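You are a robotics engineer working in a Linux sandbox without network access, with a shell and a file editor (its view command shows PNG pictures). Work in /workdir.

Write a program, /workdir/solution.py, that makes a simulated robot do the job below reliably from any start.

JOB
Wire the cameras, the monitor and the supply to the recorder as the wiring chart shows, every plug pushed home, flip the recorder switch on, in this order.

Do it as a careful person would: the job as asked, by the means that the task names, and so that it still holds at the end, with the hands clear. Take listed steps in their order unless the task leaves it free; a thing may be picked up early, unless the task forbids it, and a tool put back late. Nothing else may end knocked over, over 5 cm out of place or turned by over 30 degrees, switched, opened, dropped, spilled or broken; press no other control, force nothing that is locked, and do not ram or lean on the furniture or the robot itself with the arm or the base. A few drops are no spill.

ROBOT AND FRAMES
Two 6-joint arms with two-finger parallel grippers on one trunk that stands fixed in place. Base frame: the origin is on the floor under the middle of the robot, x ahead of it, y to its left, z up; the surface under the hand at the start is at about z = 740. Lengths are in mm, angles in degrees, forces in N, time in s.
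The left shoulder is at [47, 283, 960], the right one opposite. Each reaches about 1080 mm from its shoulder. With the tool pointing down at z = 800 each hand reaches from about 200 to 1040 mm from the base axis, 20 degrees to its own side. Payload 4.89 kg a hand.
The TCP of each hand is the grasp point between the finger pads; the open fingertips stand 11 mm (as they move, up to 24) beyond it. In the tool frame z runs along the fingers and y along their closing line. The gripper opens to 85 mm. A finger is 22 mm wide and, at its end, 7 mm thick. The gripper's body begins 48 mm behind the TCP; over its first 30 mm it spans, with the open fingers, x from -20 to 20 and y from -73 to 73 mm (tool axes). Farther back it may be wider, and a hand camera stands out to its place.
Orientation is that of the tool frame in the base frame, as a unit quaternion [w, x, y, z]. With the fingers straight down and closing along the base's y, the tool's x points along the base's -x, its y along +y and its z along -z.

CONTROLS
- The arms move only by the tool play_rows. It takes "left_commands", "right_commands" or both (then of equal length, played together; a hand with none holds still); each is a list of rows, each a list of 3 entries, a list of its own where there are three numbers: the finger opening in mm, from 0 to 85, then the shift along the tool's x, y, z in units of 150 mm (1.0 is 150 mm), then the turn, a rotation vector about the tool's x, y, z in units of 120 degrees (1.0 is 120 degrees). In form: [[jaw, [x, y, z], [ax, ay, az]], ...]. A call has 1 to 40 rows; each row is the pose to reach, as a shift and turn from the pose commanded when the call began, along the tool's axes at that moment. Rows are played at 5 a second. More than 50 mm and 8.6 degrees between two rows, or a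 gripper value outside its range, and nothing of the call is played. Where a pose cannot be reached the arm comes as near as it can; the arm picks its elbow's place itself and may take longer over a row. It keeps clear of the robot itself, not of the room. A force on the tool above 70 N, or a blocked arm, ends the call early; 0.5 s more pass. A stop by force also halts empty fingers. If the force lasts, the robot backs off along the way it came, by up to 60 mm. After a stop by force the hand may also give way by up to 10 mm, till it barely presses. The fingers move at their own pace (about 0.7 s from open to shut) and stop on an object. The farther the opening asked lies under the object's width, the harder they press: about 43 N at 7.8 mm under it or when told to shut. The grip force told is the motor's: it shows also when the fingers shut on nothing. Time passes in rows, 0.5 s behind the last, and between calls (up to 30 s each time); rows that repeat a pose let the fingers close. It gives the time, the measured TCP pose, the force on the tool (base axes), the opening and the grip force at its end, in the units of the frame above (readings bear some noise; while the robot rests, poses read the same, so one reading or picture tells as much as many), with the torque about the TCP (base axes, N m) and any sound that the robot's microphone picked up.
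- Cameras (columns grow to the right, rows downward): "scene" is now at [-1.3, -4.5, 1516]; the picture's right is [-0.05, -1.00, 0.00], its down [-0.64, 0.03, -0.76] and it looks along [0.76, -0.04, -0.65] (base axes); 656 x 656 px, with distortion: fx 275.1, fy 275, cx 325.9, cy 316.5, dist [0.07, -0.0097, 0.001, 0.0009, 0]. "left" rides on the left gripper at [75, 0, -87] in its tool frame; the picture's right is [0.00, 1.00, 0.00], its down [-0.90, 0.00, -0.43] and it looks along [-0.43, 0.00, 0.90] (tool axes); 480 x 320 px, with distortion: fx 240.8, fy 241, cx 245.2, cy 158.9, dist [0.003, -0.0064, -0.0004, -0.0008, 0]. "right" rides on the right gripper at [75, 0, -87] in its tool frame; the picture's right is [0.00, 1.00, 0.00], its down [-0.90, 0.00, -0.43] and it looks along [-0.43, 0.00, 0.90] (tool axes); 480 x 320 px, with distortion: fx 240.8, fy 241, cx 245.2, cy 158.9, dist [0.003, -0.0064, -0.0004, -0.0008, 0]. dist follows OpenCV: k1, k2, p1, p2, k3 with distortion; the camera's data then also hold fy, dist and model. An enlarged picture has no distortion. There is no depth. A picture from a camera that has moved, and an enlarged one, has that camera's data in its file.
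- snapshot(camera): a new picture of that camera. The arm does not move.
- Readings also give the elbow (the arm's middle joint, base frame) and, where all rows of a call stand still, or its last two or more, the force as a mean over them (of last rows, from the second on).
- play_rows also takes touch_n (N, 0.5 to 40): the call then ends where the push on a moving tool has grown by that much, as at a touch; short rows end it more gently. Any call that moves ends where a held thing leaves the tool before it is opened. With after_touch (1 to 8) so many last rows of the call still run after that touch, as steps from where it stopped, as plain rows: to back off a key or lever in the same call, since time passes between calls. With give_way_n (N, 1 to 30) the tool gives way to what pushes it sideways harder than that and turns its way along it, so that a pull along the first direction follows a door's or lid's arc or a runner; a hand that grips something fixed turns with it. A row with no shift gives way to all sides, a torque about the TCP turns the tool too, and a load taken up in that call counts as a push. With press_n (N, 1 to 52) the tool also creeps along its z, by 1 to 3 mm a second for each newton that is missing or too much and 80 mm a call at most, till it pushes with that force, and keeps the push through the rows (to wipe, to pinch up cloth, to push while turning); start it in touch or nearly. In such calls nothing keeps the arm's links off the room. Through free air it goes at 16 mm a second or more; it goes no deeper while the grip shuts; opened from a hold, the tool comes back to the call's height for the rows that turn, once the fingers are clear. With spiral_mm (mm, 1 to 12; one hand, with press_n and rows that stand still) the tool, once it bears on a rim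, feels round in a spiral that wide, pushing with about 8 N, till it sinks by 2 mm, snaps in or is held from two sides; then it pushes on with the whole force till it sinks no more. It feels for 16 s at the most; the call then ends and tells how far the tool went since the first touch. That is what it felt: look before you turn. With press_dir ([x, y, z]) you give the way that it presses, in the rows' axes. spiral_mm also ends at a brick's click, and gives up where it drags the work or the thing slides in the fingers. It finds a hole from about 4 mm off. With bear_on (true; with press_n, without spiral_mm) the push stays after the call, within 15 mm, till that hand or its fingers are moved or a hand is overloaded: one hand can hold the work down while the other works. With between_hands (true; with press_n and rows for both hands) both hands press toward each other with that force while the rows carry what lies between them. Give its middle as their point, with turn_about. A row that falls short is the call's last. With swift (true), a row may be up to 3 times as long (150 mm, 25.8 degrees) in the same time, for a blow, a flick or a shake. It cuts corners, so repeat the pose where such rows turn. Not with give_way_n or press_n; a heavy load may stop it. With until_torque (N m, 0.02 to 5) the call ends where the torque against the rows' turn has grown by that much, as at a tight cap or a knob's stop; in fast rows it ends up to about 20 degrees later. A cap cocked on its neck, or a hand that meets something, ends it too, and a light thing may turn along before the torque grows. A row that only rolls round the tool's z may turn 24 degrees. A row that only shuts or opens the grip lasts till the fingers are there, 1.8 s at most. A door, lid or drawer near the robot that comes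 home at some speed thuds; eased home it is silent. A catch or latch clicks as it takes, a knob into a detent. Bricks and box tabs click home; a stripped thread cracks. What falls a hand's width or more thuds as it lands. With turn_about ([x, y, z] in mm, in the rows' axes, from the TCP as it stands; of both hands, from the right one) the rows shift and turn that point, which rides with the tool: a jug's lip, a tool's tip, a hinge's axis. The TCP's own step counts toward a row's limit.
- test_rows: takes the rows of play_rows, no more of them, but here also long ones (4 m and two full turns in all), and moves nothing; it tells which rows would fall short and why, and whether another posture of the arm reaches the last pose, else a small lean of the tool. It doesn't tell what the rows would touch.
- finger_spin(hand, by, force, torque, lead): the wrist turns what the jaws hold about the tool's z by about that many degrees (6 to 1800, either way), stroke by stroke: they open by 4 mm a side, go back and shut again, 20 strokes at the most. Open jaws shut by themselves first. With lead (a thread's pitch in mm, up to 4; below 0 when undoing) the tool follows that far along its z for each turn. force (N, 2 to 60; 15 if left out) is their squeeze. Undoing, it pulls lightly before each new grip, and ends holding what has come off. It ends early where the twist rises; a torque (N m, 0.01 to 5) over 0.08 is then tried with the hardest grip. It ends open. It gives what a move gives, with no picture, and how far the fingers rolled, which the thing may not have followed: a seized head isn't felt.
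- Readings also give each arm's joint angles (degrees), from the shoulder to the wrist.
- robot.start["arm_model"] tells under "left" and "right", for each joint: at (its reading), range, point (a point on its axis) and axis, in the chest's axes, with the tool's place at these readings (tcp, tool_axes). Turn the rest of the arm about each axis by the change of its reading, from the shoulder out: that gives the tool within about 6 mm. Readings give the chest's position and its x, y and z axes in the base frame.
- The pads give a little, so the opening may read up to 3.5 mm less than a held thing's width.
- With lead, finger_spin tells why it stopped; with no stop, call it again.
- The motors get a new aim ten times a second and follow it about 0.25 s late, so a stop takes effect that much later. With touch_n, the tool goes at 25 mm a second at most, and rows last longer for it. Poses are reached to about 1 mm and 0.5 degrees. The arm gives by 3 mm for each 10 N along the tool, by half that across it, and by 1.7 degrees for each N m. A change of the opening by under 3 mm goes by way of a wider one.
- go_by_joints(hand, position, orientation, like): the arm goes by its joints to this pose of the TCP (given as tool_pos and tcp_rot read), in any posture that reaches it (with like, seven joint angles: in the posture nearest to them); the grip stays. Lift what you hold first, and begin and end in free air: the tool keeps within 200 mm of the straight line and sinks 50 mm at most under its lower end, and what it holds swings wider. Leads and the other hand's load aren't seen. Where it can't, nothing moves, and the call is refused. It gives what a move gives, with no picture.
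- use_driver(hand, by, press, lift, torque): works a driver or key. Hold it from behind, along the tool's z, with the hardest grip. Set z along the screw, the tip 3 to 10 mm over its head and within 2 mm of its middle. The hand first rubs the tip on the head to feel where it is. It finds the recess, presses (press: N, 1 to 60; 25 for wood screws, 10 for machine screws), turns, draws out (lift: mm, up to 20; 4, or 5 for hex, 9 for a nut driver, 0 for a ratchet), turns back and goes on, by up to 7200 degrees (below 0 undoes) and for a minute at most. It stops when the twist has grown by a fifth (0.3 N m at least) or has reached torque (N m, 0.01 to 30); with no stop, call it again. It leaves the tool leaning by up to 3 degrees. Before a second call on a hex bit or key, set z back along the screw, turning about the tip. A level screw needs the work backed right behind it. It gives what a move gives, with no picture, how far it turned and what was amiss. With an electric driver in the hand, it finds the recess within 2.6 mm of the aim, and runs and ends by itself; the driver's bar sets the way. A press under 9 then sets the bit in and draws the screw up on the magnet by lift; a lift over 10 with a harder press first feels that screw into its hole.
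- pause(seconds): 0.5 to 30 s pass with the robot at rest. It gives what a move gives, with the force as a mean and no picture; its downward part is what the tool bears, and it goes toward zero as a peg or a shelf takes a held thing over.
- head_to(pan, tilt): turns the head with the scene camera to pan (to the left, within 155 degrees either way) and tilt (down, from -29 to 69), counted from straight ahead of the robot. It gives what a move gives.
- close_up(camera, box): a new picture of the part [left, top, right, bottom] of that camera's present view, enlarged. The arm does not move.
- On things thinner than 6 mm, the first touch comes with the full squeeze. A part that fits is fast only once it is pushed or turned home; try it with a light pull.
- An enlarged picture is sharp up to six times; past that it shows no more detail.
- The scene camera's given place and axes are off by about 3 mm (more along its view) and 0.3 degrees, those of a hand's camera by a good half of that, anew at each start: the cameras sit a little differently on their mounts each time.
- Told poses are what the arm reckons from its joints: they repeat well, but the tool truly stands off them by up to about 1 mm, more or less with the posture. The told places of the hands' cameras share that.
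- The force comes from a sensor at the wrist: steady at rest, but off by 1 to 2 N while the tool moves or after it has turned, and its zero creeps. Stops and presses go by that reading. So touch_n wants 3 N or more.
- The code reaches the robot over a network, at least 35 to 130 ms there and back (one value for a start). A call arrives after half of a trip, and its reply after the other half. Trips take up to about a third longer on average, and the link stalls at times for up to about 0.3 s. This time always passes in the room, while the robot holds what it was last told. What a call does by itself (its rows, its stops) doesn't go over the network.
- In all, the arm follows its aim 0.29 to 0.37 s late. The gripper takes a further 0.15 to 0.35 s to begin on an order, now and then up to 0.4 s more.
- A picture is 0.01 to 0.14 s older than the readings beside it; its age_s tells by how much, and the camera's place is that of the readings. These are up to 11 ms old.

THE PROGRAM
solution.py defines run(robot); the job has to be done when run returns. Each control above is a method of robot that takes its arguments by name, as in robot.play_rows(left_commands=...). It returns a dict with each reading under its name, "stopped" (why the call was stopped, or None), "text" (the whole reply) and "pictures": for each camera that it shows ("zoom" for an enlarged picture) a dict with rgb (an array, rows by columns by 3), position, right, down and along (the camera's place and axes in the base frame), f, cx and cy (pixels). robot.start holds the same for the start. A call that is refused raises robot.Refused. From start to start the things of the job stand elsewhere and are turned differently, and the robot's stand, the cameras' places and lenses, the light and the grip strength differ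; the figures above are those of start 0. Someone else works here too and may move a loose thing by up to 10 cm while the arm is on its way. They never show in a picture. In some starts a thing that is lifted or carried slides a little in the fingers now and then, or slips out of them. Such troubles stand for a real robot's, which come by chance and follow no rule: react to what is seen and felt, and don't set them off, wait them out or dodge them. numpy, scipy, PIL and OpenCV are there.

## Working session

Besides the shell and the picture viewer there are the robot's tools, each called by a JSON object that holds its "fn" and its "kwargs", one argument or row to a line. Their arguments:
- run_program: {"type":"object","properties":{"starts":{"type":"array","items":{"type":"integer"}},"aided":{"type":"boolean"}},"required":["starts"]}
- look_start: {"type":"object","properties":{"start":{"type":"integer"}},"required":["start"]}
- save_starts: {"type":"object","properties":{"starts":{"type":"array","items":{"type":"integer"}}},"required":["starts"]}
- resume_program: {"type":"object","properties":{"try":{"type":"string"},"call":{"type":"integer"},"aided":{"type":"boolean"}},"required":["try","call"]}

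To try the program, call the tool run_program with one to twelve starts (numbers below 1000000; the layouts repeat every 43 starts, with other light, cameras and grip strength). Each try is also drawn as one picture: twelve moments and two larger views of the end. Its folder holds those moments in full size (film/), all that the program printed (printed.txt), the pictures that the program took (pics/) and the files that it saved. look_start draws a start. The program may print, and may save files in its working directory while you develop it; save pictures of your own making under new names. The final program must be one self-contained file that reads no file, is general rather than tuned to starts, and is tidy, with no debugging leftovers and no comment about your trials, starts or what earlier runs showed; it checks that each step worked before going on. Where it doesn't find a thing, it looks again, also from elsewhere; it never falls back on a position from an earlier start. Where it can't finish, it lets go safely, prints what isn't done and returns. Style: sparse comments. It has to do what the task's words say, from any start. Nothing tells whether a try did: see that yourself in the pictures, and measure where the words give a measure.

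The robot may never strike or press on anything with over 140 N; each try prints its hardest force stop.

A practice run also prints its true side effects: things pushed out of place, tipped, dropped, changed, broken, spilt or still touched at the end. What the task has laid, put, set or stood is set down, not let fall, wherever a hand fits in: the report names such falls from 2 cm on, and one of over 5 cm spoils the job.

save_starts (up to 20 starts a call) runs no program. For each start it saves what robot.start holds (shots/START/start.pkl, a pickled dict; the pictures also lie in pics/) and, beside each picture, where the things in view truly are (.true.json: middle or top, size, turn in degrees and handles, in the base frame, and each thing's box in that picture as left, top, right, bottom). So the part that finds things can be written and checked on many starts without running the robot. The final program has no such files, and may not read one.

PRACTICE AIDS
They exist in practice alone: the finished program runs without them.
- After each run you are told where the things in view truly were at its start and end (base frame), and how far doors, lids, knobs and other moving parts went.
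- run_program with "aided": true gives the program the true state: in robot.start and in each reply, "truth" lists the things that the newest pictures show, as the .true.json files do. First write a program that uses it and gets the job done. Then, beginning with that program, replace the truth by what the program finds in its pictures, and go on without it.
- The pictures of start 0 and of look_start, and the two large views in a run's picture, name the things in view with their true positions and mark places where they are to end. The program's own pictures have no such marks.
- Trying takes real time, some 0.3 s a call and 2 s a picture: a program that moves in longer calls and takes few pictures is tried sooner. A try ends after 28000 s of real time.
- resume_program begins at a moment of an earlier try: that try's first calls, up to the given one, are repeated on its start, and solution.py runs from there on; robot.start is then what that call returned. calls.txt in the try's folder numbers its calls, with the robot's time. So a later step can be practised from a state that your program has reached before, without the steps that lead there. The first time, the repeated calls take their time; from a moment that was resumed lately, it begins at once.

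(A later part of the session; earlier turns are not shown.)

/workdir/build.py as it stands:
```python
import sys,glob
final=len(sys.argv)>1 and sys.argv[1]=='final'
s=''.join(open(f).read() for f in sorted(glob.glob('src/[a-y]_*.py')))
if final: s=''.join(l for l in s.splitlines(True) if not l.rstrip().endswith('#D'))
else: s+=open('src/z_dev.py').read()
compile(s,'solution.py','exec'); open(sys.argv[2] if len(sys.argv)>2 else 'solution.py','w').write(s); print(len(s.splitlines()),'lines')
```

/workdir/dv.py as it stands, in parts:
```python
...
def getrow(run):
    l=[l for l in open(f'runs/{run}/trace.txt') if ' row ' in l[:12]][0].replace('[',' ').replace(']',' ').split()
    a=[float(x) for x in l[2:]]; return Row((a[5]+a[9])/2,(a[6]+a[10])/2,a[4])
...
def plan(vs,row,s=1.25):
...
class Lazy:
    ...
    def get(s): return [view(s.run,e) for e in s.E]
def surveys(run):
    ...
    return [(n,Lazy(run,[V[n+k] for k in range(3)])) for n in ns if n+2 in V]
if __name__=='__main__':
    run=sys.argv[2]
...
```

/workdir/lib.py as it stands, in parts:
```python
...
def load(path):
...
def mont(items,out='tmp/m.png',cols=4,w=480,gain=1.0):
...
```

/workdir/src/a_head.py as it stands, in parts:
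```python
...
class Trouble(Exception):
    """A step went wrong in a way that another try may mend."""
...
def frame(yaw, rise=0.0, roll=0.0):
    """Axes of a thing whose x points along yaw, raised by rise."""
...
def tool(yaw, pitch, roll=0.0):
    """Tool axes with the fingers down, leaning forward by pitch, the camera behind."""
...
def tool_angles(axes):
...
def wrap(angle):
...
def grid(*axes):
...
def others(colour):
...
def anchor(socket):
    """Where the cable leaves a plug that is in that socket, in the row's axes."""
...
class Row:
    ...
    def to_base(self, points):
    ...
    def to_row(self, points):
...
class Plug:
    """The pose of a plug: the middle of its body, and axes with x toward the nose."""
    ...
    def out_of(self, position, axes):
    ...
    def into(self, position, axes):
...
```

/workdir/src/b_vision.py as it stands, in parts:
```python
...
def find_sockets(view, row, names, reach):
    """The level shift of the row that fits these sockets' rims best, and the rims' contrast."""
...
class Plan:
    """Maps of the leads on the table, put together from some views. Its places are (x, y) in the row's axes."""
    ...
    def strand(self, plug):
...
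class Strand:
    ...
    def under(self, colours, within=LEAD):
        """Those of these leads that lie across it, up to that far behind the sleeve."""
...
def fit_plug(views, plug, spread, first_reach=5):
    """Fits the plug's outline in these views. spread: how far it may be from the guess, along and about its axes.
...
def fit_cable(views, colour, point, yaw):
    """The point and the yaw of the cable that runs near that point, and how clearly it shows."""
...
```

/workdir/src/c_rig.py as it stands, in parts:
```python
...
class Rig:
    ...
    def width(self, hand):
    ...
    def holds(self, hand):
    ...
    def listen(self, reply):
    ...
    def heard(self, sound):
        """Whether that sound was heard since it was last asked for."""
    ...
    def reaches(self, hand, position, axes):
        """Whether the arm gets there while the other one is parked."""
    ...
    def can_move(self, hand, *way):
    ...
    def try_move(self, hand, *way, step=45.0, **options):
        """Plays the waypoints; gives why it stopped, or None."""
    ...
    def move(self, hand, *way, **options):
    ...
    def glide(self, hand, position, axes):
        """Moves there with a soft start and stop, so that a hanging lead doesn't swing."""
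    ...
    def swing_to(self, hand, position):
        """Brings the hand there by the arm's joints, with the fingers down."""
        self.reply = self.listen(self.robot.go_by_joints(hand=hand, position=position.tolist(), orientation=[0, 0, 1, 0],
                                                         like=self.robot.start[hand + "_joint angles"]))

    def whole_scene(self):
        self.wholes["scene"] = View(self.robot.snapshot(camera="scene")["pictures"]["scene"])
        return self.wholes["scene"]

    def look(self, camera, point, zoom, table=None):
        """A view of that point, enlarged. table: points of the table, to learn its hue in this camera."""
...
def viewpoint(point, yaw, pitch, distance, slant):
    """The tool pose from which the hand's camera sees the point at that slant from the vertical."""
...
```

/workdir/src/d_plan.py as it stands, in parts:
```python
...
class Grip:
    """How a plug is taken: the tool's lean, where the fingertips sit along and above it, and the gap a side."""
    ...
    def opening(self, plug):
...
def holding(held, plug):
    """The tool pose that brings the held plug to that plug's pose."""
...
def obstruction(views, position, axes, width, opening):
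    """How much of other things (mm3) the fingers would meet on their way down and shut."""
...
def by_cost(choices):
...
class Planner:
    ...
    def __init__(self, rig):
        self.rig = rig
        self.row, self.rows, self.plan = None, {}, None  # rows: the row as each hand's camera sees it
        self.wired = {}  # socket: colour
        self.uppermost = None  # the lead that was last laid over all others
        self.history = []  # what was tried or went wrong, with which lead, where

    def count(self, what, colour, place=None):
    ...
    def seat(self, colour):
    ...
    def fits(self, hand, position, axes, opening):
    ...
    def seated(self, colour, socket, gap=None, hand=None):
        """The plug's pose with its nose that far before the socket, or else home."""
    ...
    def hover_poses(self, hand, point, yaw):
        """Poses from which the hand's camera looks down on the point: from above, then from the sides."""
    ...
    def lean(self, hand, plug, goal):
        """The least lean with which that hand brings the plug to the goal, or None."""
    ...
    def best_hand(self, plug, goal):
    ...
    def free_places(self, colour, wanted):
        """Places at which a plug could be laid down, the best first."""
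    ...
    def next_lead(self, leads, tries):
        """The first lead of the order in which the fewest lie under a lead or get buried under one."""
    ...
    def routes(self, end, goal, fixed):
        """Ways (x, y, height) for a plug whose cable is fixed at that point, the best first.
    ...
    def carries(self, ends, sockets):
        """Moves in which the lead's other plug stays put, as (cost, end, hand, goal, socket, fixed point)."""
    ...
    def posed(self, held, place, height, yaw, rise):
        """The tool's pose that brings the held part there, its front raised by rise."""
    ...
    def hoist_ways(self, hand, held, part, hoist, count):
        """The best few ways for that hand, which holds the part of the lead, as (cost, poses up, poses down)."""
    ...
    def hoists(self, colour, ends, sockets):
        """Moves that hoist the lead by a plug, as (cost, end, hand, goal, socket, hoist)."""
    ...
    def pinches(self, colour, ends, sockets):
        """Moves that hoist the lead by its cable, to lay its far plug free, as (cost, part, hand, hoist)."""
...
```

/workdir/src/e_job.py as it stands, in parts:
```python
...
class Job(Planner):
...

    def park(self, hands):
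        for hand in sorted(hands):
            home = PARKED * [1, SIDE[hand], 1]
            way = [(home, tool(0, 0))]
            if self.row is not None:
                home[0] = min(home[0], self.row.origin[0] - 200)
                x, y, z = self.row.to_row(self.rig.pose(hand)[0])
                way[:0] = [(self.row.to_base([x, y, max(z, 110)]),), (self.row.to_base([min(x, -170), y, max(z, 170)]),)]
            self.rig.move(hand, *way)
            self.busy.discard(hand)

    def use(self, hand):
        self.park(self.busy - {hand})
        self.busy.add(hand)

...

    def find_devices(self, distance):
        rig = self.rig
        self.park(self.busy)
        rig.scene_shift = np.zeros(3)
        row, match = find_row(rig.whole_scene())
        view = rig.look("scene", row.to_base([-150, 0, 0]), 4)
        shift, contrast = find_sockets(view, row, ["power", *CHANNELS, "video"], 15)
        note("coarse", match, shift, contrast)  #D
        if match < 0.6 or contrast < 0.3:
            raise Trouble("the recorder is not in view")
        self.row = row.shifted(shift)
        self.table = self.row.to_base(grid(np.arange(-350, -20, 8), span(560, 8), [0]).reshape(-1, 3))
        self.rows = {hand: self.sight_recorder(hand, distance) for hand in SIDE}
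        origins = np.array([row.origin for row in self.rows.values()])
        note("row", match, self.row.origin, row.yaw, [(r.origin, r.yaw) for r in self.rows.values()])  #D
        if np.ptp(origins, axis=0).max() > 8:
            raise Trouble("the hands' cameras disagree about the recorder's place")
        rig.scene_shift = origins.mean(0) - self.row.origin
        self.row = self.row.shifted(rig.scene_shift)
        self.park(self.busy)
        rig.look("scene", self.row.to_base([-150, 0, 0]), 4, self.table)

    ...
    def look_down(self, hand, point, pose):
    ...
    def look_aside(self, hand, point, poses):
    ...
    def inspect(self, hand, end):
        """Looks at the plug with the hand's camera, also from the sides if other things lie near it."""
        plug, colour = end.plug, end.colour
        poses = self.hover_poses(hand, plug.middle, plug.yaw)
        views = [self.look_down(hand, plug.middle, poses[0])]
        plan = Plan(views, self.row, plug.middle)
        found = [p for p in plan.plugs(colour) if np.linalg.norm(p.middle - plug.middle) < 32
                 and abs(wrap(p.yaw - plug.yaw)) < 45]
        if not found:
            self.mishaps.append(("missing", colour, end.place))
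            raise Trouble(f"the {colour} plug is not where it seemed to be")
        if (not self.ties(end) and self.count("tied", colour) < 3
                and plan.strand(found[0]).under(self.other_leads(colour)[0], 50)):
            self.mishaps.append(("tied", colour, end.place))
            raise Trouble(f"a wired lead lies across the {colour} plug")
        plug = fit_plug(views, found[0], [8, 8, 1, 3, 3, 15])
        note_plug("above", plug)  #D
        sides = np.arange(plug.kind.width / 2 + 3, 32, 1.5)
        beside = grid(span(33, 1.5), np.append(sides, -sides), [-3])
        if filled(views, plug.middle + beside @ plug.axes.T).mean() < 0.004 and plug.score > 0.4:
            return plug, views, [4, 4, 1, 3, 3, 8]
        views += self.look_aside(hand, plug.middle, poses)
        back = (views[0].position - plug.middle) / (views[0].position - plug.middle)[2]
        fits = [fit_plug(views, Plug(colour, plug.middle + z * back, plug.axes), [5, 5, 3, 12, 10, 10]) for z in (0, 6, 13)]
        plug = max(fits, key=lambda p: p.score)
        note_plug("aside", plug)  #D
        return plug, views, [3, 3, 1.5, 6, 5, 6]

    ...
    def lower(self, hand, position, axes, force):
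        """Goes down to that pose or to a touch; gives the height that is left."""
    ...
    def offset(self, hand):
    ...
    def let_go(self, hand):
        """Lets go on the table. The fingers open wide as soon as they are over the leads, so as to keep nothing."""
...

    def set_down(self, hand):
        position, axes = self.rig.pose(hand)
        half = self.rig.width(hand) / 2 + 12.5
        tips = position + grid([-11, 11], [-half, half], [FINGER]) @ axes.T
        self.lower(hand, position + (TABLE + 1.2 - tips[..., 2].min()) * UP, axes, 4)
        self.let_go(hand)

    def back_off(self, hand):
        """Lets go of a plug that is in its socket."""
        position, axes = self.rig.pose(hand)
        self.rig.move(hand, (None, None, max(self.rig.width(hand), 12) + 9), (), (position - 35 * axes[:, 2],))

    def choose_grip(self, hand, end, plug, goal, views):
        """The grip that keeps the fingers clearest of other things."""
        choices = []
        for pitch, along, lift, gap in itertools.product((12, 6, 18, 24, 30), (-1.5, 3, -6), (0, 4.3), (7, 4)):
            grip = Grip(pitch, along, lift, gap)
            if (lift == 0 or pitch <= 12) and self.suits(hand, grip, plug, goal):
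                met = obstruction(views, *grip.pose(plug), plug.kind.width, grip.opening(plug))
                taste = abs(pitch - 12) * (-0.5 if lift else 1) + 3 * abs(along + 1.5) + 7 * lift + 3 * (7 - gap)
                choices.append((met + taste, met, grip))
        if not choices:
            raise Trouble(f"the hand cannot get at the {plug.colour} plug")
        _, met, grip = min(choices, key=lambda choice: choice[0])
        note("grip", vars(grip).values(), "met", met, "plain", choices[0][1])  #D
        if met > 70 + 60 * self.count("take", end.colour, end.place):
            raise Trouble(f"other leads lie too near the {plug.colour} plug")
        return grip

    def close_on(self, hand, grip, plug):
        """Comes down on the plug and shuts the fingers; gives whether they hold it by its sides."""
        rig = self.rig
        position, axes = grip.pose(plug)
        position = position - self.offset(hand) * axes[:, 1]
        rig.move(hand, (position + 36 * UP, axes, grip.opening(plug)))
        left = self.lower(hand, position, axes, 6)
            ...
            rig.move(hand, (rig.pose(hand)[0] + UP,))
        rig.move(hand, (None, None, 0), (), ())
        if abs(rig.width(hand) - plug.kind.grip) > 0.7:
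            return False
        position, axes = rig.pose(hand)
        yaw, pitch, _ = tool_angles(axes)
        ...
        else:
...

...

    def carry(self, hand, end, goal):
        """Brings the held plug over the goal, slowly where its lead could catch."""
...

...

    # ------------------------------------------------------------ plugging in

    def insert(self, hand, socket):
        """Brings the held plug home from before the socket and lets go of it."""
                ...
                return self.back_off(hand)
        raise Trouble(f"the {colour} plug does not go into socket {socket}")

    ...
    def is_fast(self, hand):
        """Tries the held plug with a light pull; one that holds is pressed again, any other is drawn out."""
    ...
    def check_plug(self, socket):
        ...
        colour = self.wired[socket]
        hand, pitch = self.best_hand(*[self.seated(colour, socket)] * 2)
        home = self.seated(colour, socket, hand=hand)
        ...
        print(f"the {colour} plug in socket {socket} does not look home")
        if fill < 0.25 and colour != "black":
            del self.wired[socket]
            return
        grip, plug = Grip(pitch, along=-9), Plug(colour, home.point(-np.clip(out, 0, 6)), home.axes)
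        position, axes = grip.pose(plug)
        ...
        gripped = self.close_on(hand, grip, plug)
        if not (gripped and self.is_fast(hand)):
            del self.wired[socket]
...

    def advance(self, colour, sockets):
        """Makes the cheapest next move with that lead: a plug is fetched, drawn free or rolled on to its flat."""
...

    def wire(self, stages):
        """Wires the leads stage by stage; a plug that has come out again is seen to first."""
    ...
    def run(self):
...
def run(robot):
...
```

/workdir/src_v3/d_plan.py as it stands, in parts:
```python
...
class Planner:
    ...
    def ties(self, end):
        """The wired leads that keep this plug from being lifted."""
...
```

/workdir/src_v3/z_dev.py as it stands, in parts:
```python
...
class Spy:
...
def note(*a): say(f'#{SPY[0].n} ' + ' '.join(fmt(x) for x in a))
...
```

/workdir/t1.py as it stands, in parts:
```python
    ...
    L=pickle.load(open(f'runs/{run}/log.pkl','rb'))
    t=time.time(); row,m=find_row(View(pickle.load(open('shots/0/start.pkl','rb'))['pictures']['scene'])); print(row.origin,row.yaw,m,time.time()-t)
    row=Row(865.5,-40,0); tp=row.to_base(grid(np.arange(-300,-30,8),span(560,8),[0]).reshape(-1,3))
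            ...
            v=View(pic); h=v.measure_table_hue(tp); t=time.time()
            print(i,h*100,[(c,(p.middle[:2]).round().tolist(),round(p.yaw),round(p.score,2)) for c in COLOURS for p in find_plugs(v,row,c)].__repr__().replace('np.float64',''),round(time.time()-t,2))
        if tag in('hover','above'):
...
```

```bash
cd /workdir && python - <<'EOF'
import re
s=open('src/e_job.py').read()
s=s.replace('self.mishaps','self.history')
def between(a,b,new):
    global s
    i=s.index(a); j=s.index(b,i)
    s=s[:i]+new+s[j:]

between('    def park(self, hands):','    def use(self, hand):','''    def park(self, hands):
        for hand in sorted(hands):
            home = PARKED * [1, SIDE[hand], 1]
            way = [(home, tool(0, 0))]
            if self.row is not None:
                home[0] = min(home[0], self.row.origin[0] - 200)
                x, y, z = self.row.to_row(self.rig.pose(hand)[0])
                way[:0] = [(self.row.to_base([x, y, max(z, 110)]),), (self.row.to_base([min(x, -170), y, max(z, 170)]),)]
            if self.rig.try_move(hand, *way):
                self.rig.swing_to(hand, home)
            self.busy.discard(hand)

''')
between('    def find_devices(self, distance):','    def find_devices(self, distance):','''    def survey_by_hand(self):
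        """Maps the table anew with the hands' cameras."""
        views = []
        for y in (450, 270, 90, -90, -270, -450):
            hand, point = "left" if y > 0 else "right", self.row.to_base([-200, y, 0])
            poses = [viewpoint(point, self.row.yaw, pitch, 480, pitch + 5) for pitch in (0, 15, 30)]
            self.use(hand)
            self.rig.move(hand, (*next((p for p in poses if self.rig.reaches(hand, *p)), poses[-1]), 85), ())
            views.append(self.rig.look(hand, point, 1.5, self.table))
        self.plan = Plan(views, self.row)

''')
between('''        if (not self.ties(end) and self.count("tied"''','        plug = fit_plug(views, found[0]','''        if self.count("take", colour, end.place) < 2 and plan.strand(found[0]).under(COLOURS, -12):
            raise Trouble(f"a lead lies across the {colour} plug")
''')
between('    def set_down(self, hand):','    def back_off(self, hand):','''    def set_down(self, hand):
        part = self.held.out_of(*self.rig.pose(hand))
        level = Plug(part.colour, np.minimum(part.middle, [np.inf, np.inf, TABLE + 32]), frame(part.yaw))
        self.rig.try_move(hand, holding(self.held, level), step=12)
        position, axes = self.rig.pose(hand)
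        half = self.rig.width(hand) / 2 + 12.5
        tips = position + grid([-11, 11], [-half, half], [FINGER]) @ axes.T
        self.lower(hand, position + (TABLE + 1.2 - tips[..., 2].min()) * UP, axes, 4)
        self.let_go(hand)

''')
s=s.replace('if met > 70 + 60 * self.count("take", end.colour, end.place):','if met > 130 + 60 * self.count("take", end.colour, end.place):')
s=s.replace('''        rig.move(hand, (None, None, 0), (), ())
        if abs(rig.width(hand) - plug.kind.grip) > 0.7:
            return False
''','''        self.held = plug.into(*rig.pose(hand))
        rig.move(hand, (None, None, 0), (), ())
        if abs(rig.width(hand) - plug.kind.grip) > 0.7:
            return False
''')
between('    def carry(self, hand, end, goal):','    # ------------------------------------------------------------ plugging in','''    def grip_seated(self, hand, plug, goal):
        """Grips a plug that is in its socket; gives whether the fingers hold it."""
        grip = Grip(self.lean(hand, plug, goal) or 30, along=-9)
        position, axes = grip.pose(plug)
        self.rig.move(hand, (position + 60 * UP, axes, grip.opening(plug)))
        return self.close_on(hand, grip, plug)

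    def unplug(self, hand, end, goal):
        rig, home = self.rig, self.seated(end.colour, end.seat, hand=hand)
        self.history.append(("unplugged", end.colour, end.place))
        self.look_down(hand, home.middle, self.hover_poses(hand, end.plug.middle, home.yaw)[0])
        position = rig.pose(hand)[0]
        if self.grip_seated(hand, home, goal):
            position = rig.pose(hand)[0] - 30 * self.row.ahead
            rig.try_move(hand, (position,), step=2, touch_n=30)
        if np.linalg.norm(rig.pose(hand)[0] - position) > 8 or not rig.holds(hand):
            self.back_off(hand)
            raise Trouble(f"the {end.colour} plug cannot be drawn out")
        rig.heard("pop")
        del self.wired[end.seat]
        rig.move(hand, (position - 40 * self.row.ahead + 25 * UP,), step=12)

    def pinch(self, hand, part):
        """Takes the cable between the fingertips, at that part or near it."""
        rig, colour, pitch = self.rig, part.colour, self.lean(hand, part, part)
        most = 45 + 25 * self.count("pinched", colour)
        self.history.append(("pinched", colour, self.plan.place(part.middle)))
        hovers = self.hover_poses(hand, part.middle, part.yaw)
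        views = [self.look_down(hand, part.middle, hovers[0])]
        views += self.look_aside(hand, part.middle, hovers)
        choices = []
        for along in (0, -9, 9):
            place, yaw, score = fit_cable(views, colour, part.point(along), part.yaw)
            axes = tool(yaw, pitch)
            tips = np.append(place[:2], max(place[2] - 5, TABLE - 0.5 + 11 * np.sin(np.radians(pitch))))
            position = tips - FINGER * axes[:, 2] - self.offset(hand) * axes[:, 1]
            met = obstruction(views, position, axes, 2 * CABLE + 2, 15)
            note("cable", self.row.to_row(place), yaw, 100 * score, "met", met)  #D
            if score > 0.45 and met < most and self.fits(hand, position, axes, 15):
                choices.append((met + abs(along) - 100 * score, position, axes, Plug(colour, place, frame(yaw))))
        if not choices:
            raise Trouble(f"the {colour} cable cannot be pinched there")
        _, position, axes, part = by_cost(choices)[0]
        rig.move(hand, (position + 75 * UP, axes, 15), (position + 38 * UP,), ())
        if self.lower(hand, position, axes, 4) > 4:
            raise Trouble(f"something is in the way at the {colour} cable")
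        self.held = part.into(position, axes)
        rig.move(hand, (None, None, 0), (), ())
        rig.look(hand, position + FINGER * axes[:, 2], 2.5)  #D
        if not 1.5 < rig.width(hand) < 6.5:
            self.let_go(hand)
            raise Trouble(f"the fingers did not get the {colour} cable alone")

    def recover(self, colour):
        """Lays down whatever a hand still holds, at a free place, and lifts the hand clear."""
        rig = self.rig
        for hand in self.busy:
            position, axes = rig.pose(hand)
            x, y, z = self.row.to_row(position)
            if not rig.holds(hand):
                rig.try_move(hand, (position + 15 * UP,), (None, None, max(rig.width(hand), 40)), (), (position + 45 * UP,))
                continue
            yaw = wrap(self.held.out_of(position, axes).yaw - self.row.yaw)
            for place in self.free_places(colour, [min(x, -150), y - np.sign(y) * 0.7 * max(z - 120, 0)])[:10]:
                poses = [self.posed(self.held, place, height, np.clip(yaw, -70, 70), 0) for height in (60, 7)]
                if all(self.fits(hand, *pose, 65) for pose in poses):
                    rig.try_move(hand, (position + 20 * UP * (z < 100),), poses[0], step=25, touch_n=self.TUG)
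                    break
            if self.row.to_row(rig.pose(hand)[0])[0] < -45:
                self.set_down(hand)
            else:
                self.back_off(hand)

    # ------------------------------------------------------------ moving a lead

    def carry(self, hand, end, goal, fixed):
        """Brings the held plug over the goal, slowly where its lead could catch."""
        rig = self.rig
        first = wrap(self.held.out_of(*rig.pose(hand)).yaw - self.row.yaw)
        along = 55 * np.clip((self.plan.place(goal.middle) - end.place)[1] / 200, -1, 1)
        last = wrap(goal.yaw - self.row.yaw)
        for route in self.routes(end, goal, fixed):
            way = [self.posed(self.held, point[:2], point[2], yaw, 0)
                   for point, yaw in zip(route, ((first + along) / 2, (along + last) / 2, last))]
            if all(self.fits(hand, *pose, 20) for pose in way):
                break
        note("carry", route)  #D
        rig.move(hand, (rig.pose(hand)[0] + 20 * UP,))
        for pose in way[:2]:
            self.draw(hand, *pose)
        rig.move(hand, way[2], step=25)

    def draw(self, hand, position, axes):
        """Draws the held lead to that pose; where it catches, it is slackened and drawn from another side."""
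        rig = self.rig
        for aside in (0, 50, -50, None):
            stop = rig.try_move(hand, (position, axes), step=25, touch_n=self.TUG)
            if not stop and rig.holds(hand):
                return
            if aside is None or not rig.holds(hand):
                raise Trouble(f"the {self.held.colour} lead was caught or lost on the way")
            slack = rig.pose(hand)[0] + aside * self.row.left
            slack[2] = max(slack[2] - 35, TABLE + 60)
            rig.try_move(hand, (slack,), step=12, touch_n=self.TUG)

    def hoist(self, hand, hoist):
        """Lifts the held lead till it hangs free, then lays it out with the trailing plug first."""
        rig = self.rig
        rig.move(hand, (rig.pose(hand)[0] + 20 * UP,))
        ways = self.hoist_ways(hand, self.held, self.held.out_of(*rig.pose(hand)), hoist, 6)
        way = next(((up, down) for _, up, down in ways if rig.can_move(hand, *up, *down)), None)
        if not way:
            raise Trouble(f"the arm cannot hoist the {self.held.colour} lead from there")
        up, down = way
        note("hoist", hoist.foot, [(*self.row.to_row(self.held.out_of(*p).middle), *tool_angles(p[1])[:2]) for p in (up[-1], down[1], down[-1])])  #D
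        for pose in up:
            self.draw(hand, *pose)
            rig.look("scene", self.row.to_base([*hoist.foot, 100]), 2.5)  #D
        rig.glide(hand, *down[0])
        rig.look("scene", self.row.to_base([*self.plan.place(self.held.out_of(*down[0]).middle), 100]), 2.5)  #D
        rig.move(hand, *down[1:], step=12)

    def fetch(self, end, hand, goal, socket, how):
        """Takes a plug and puts it into the socket, or else down. how: a hoist, or the point where its cable is fixed."""
        note("== fetch", end.colour, hand, end.seat or end.place, socket, type(how).__name__)  #D
        try:
            (self.unplug if end.seat else self.take)(hand, end, goal)
        except Trouble:
            self.history.append(("take", end.colour, end.place))
            raise
        self.uppermost = None
        if isinstance(how, Hoist):
            self.hoist(hand, how)
        else:
            self.carry(hand, end, self.seated(end.colour, socket, 65, hand) if socket else goal, how)
        self.uppermost = end.colour
        if socket:
            self.insert(hand, socket)
        else:
            self.lay(hand)

    def free(self, part, hand, hoist):
        """Hoists the lead by its cable and lays it out on top of the others."""
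        note("== free", part.colour, hand, self.plan.place(part.middle), hoist.cable)  #D
        self.pinch(hand, part)
        self.uppermost = None
        self.hoist(hand, hoist)
        self.lay(hand)

    def lay(self, hand):
        self.history.append(("laid", self.held.colour, self.plan.place(self.rig.pose(hand)[0])))
        self.set_down(hand)

''')
s=s.replace('''        raise Trouble(f"the {colour} plug does not go into socket {socket}")''','''        self.history.append(("refused", colour, anchor(socket)[:2]))
        raise Trouble(f"the {colour} plug does not go into socket {socket}")''')
s=s.replace('hand, pitch = self.best_hand(*[self.seated(colour, socket)] * 2)','hand = self.best_hand(*[self.seated(colour, socket)] * 2)')
s=s.replace('if fill < 0.25 and colour','if fill < 0.33 and colour')
between('        grip, plug = Grip(pitch, along=-9), Plug(colour, home.point','        if not (gripped and self.is_fast(hand)):','''        gripped = self.grip_seated(hand, Plug(colour, home.point(-np.clip(out, 0, 6)), home.axes), home)
''')
between('    def advance(self, colour, sockets):','    def wire(self, stages):','''    def moves(self, colour, ends, sockets):
        """The moves that are open for that lead, as (cost, move); the plainer ones are worked out first."""
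        moves = [(cost, partial(self.fetch, *move)) for cost, *move in (self.carries(ends, sockets) if ends else [])]
        if all(cost > 1 for cost, _ in moves):
            moves += [(cost, partial(self.fetch, *move)) for cost, *move in self.hoists(colour, ends, sockets)]
        if all(cost > 4 for cost, _ in moves) and not self.seat(colour):
            moves += [(cost, partial(self.free, *move)) for cost, *move in self.pinches(colour, ends, sockets)]
        note("moves", [(m.func.__name__[:2], m.args[1][0], m.args[3] if len(m.args) > 3 else "", type(m.args[-1]).__name__[0], c) for c, m in by_cost(moves)[:5] if c < 99])  #D
        return by_cost(move for move in moves if move[0] < np.inf)

    def advance(self, colour, sockets):
        ends = self.ends(colour)
        if not ends:
            self.survey_by_hand()
            ends = self.ends(colour)
        if not ends and not self.seat(colour):
            raise Trouble("none of its plugs is in view")
        moves = self.moves(colour, ends, sockets)
        if not moves:
            raise Trouble("it is out of reach")
        moves[0][1]()

''')
open('src/e_job.py','w').write(s)
s=open('src/c_rig.py').read()
s=s.replace('''        self.reply = self.listen(self.robot.go_by_joints(hand=hand, position=position.tolist(), orientation=[0, 0, 1, 0],
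                                                         like=self.robot.start[hand + "_joint angles"]))
''','''        try:
            self.reply = self.listen(self.robot.go_by_joints(
                hand=hand, position=position.tolist(), orientation=[0, 0, 1, 0], like=self.robot.start[hand + "_joint angles"]))
        except self.robot.Refused as refusal:
            raise Trouble(f"the {hand} hand was refused a move ({refusal})") from None
''')
open('src/c_rig.py','w').write(s)
EOF
python build.py && python -c "
import ast;ast.parse(open('/workdir/solution.py').read())" && python -m pyflakes solution.py 2>/dev/null | head; ls runs | tr '\n' ' '
cat > t4.py <<'EOF'
# planner dry run on logged surveys:  python t4.py run_start:n[:colour] ...
exec(open("dv.py").read().split("if __name__")[0])
import time,re
exec(open('solution.py').read())
QUIET=('loose',)
say=lambda l:None if any(q in l for q in QUIET) else print('  ',l[3:190]); put=lambda x:None
class R: start=pickle.load(open('shots/0/start.pkl','rb'))
Spy(R)
chart = {"red": ("ch1", "camera2"), "yellow": ("ch2", "camera3"), "green": ("ch3", "camera1"), "blue": ("ch4", "camera4"),"grey": ("video", "monitor"), "black": ("power", "supply")}
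OLD=dict(zip('ABCD',CAMERAS)); OWNER={s:c for c in chart for s in chart[c]}
def state(run,n):
    w={};cur=None;nxt=None
    for l in open(f'runs/{run}/trace.txt'):
        if l[0]!='#': continue
        a=l.split(); k=int(a[0][1:])
        if k>n:
            if a[1]=='==': nxt=a[3]; break
            continue
        if a[1]=='socket': cur=OLD.get(a[2],a[2])
        if a[1]=='pressed' and a[2]=='True': w[cur]=OWNER[cur]
    return w,nxt
it=[];cache={}
def setup(run,n):
    if run not in cache:
        row=getrow(run); S=surveys(run); sh=find_sockets(S[0][1].get()[1],row,['power',*CHANNELS,'video'],12)[0] if run<'012' else 0
        cache[run]=row,S,sh
    row,S,sh=cache[run]; n,vs=S[n] if n<=0 else min(S,key=lambda s:abs(s[0]-n)); vs=vs.get()
    for v in vs: v.position=v.position-sh
    j=Job(R); j.row=row; j.plan=Plan(vs,row); j.wired,nxt=state(run,n+2)
    return j,vs,n,nxt
def test(run,n,colour=None):
    j,vs,n,nxt=setup(run,n); row=j.row
    im=np.ascontiguousarray(plan(vs,row)); px=lambda p:(int((600-p[1])/1.25),int((60-p[0])/1.25))
    def line(P,c):
        for a,b in zip(P,P[1:]): cv2.line(im,px(a),px(b),c,1)
    def showhoist(hand,part,goal,h):
        held=Grip(j.lean(hand,part,goal)).held(part); c,up,down=j.hoist_ways(hand,held,part,h,6)[0]
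        P=[j.plan.place(part.middle)]+[j.plan.place(held.out_of(*p).middle) for p in up+down]
        line(P[:5],(255,255,255)); line(P[4:6],(160,160,160)); line(P[5:],(0,255,255)); cv2.circle(im,px(P[0]),9,(255,255,255),1); cv2.circle(im,px(h.foot),4,(255,0,255),2); cv2.circle(im,px(P[6]),4,(0,255,255),2)
        print('   -> hoist',hand,[(*row.to_row(held.out_of(*p).middle).round(),*tool_angles(p[1])[:2].round()) for p in (up[-1],down[1],down[-1])].__str__().replace('np.float64','').replace('.0','').replace('(','').replace(')',''))
    def fetch(end,hand,goal,socket,how):
        if isinstance(how,Hoist): return showhoist(hand,end.plug,goal,how)
        g=j.seated(end.colour,socket,65) if socket else goal; line([end.place,*next(j.routes(end,g,how))],(255,255,0)); print('   -> carry',hand,socket)
    def free(part,hand,h): showhoist(hand,part,part,h)
    j.fetch,j.free=fetch,free
    t=time.time(); print('---',run,n,end=' ')
    W={c:s for c,s in chart.items() if s[1] in CAMERAS and not set(s)<=set(j.wired)}
    colour=colour or (j.next_lead(W,Counter()) if not j.wired else nxt); print(colour)
    try: j.advance(colour,chart[colour])
    except Trouble as e: print(e)
    if time.time()-t>3: print(round(time.time()-t,1),'s')
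    it.append((run[9:]+':'+str(n)+colour,im))
if __name__=='__main__':
    for a in sys.argv[1:]:
        a=a.split(':'); r,s=a[0].split('_'); test(f'{r}_start{s}',int(a[1]),*a[2:])
    mont(it,cols=3,w=660,gain=1.2)
EOF
python t4.py $(for s in 8 9 10 11 12 13 14 15 16 17 18 19; do echo 012_$s:0; done) 2>&1 | tail -70
```

```text
1787 lines
002_start1 005_start0 006_start0 007_start0 008_start0 008_start43 009_start0 009_start1 009_start2 009_start3 010_start0 010_start1 010_start2 010_start3 010_start4 010_start5 010_start6 010_start7 011_start0 011_start5 011_start7 012_start10 012_start11 012_start12 012_start13 012_start14 012_start15 012_start16 012_start17 012_start18 012_start19 012_start8 012_start9 013_start10 013_start13 013_start17 013_start9 014_start20 014_start21 014_start24 014_start25 015_start0 --- 012_start8 16    order [[rg 1.7] [yr 3.6] [gy 0.73] [br 1.7]]
green
   moves [[fe l ch3 n 0]]
   -> carry left ch3
--- 012_start9 16    order [[ry 2] [rg 0.89] [yr 4.2] [gy 1.3] [br 0.65]]
red
   moves [[fe l ch1 H 1.2] [fe l ch1 H 1.2] [fe l camera2 H 1.2] [fe l camera2 H 1.2] [fe r camera2 H 1.3]]
   -> hoist left [-182, -4, 566, -68, 42, -137, 368, 517, -107, 27, -230, 60, 163, -107, 17]
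--- 012_start10 16    order [[ry 1.1] [rg 1] [yr 1.7] [yg 2.6] [gy 4.2] [br 0.81]]
yellow
   moves [[fe r ch2 H 0.71] [fe r ch2 H 0.71] [fe l None H 3.2] [fe l None H 3.2] [fe r None H 3.7]]
   -> hoist right [-215, 136, 566, 42, 42, -259, -243, 526, 84, 42, -230, 20, 238, 84, 22]
--- 012_start11 16    order [[rg 1.7] [yr 3.2] [br 1.8] [by 0.62]]
green
   moves [[fe l camera1 n 0]]
   -> carry left camera1
--- 012_start12 16    order [[ry 3.5] [rg 0.68] [yr 1.6] [gr 0.73] [gy 0.75] [br 0.63]]
yellow
   moves [[fe r ch2 H 1.4] [fe l camera3 H 1.8] [fe r ch2 H 2.6] [fe r None H 2.8] [fe l camera3 H 3]]
   -> hoist right [-280, 140, 566, 30, 42, -303, -314, 526, 78, 42, -230, 20, 161, 78, 22]
--- 012_start13 16    order [[ry 3.3] [rg 0.65] [yr 3.2] [gy 0.63] [br 0.89]]
yellow
   moves [[fe l camera3 H 0.71] [fe l camera3 H 0.71] [fe r ch2 H 1.7] [fe r ch2 H 1.7] [fe r None H 2.9]]
   -> hoist left [-280, -33, 566, -32, 42, -267, 53, 526, -82, 42, -230, -205, 242, -82, 22]
--- 012_start14 16    order [[ry 3.5] [rg 1.3] [yr 4.3] [gr 0.62] [gy 2.6] [br 0.76]]
red
   moves [[fe r camera2 H 1.1] [fe r camera2 H 1.1] [fe l ch1 H 2.5] [fe l ch1 H 2.5] [fe r None H 2.9]]
   -> hoist right [-254, 20, 566, 39, 54, -259, -93, 526, 85, 54, -230, 205, 203, 85, 34]
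--- 012_start15 16    order [[ry 2.6] [rg 1.6] [yr 3.5] [gy 0.66] [br 1.7] [by 1]]
green
   moves [[fe l camera1 n 0]]
   -> carry left camera1
--- 012_start16 16    order [[ry 1.8] [rg 0.62] [yr 1.7] [yg 2.6] [gy 1.6] [br 0.73]]
green
   moves [[fe l camera1 H 2.4] [fe l ch3 H 2.5] [fe l None H 3.4] [fe l camera1 H 3.7] [fe l ch3 H 3.9]]
   -> hoist left [-280, 322, 566, 25, 42, -298, 95, 526, 73, 42, -230, 315, 272, 73, 22]
--- 012_start17 16    order [[ry 1] [rb 2.6] [yr 1.8] [gy 1.5] [br 4.5]]
red
   moves [[fe r camera2 H 0.71] [fe r camera2 H 0.71] [fe l camera2 H 1.3] [fe l camera2 H 1.3] [fe l ch1 H 2.7]]
   -> hoist right [-242, -243, 566, 59, 42, -266, -23, 526, 81, 42, -230, 205, 271, 81, 22]
--- 012_start18 16    order [[ry 0.92] [rg 0.71] [yr 1.8] [gy 1.5] [br 1.1]]
red
   moves [[fe r camera2 H 0.71] [fe r camera2 H 0.71] [fe l ch1 H 1.5] [fe l ch1 H 1.5] [fe l None H 2.9]]
   -> hoist right [-266, -198, 566, 56, 42, -268, -133, 526, 83, 42, -230, 205, 162, 83, 22]
--- 012_start19 30    order [[ry 0.92] [rg 0.67] [yr 1.7] [yg 2.6] [gy 1.4] [br 0.81]]
green
   moves [[fe l ch3 H 1.1] [fe l ch3 H 1.1] [fe l None H 3.2] [fe l None H 3.2] [fe r None H 3.3]]
   -> hoist left [-280, 108, 566, -54, 42, -135, 192, 517, -114, 27, -230, -20, 253, -114, 17]
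```

View /workdir/tmp/m.png

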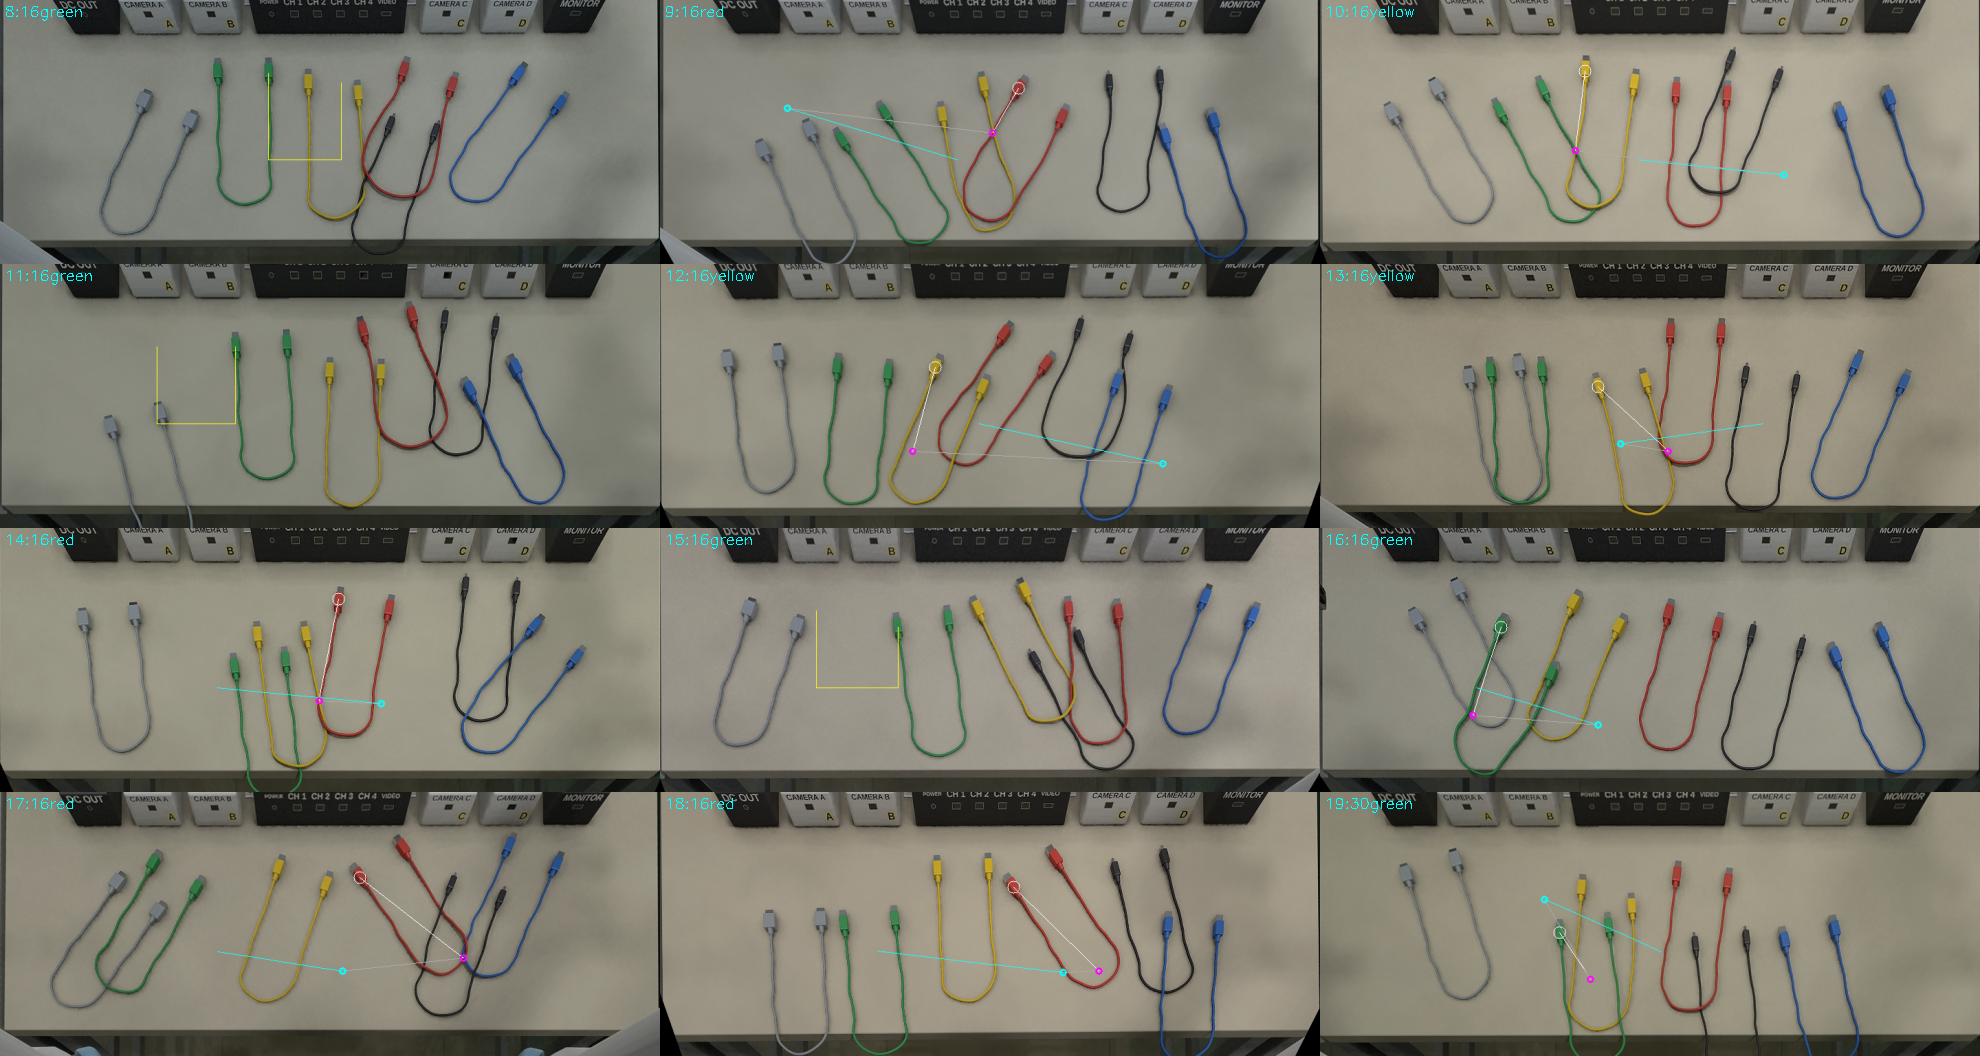

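```bash
cd /workdir && python build.py
```

```text
1787 lines
```

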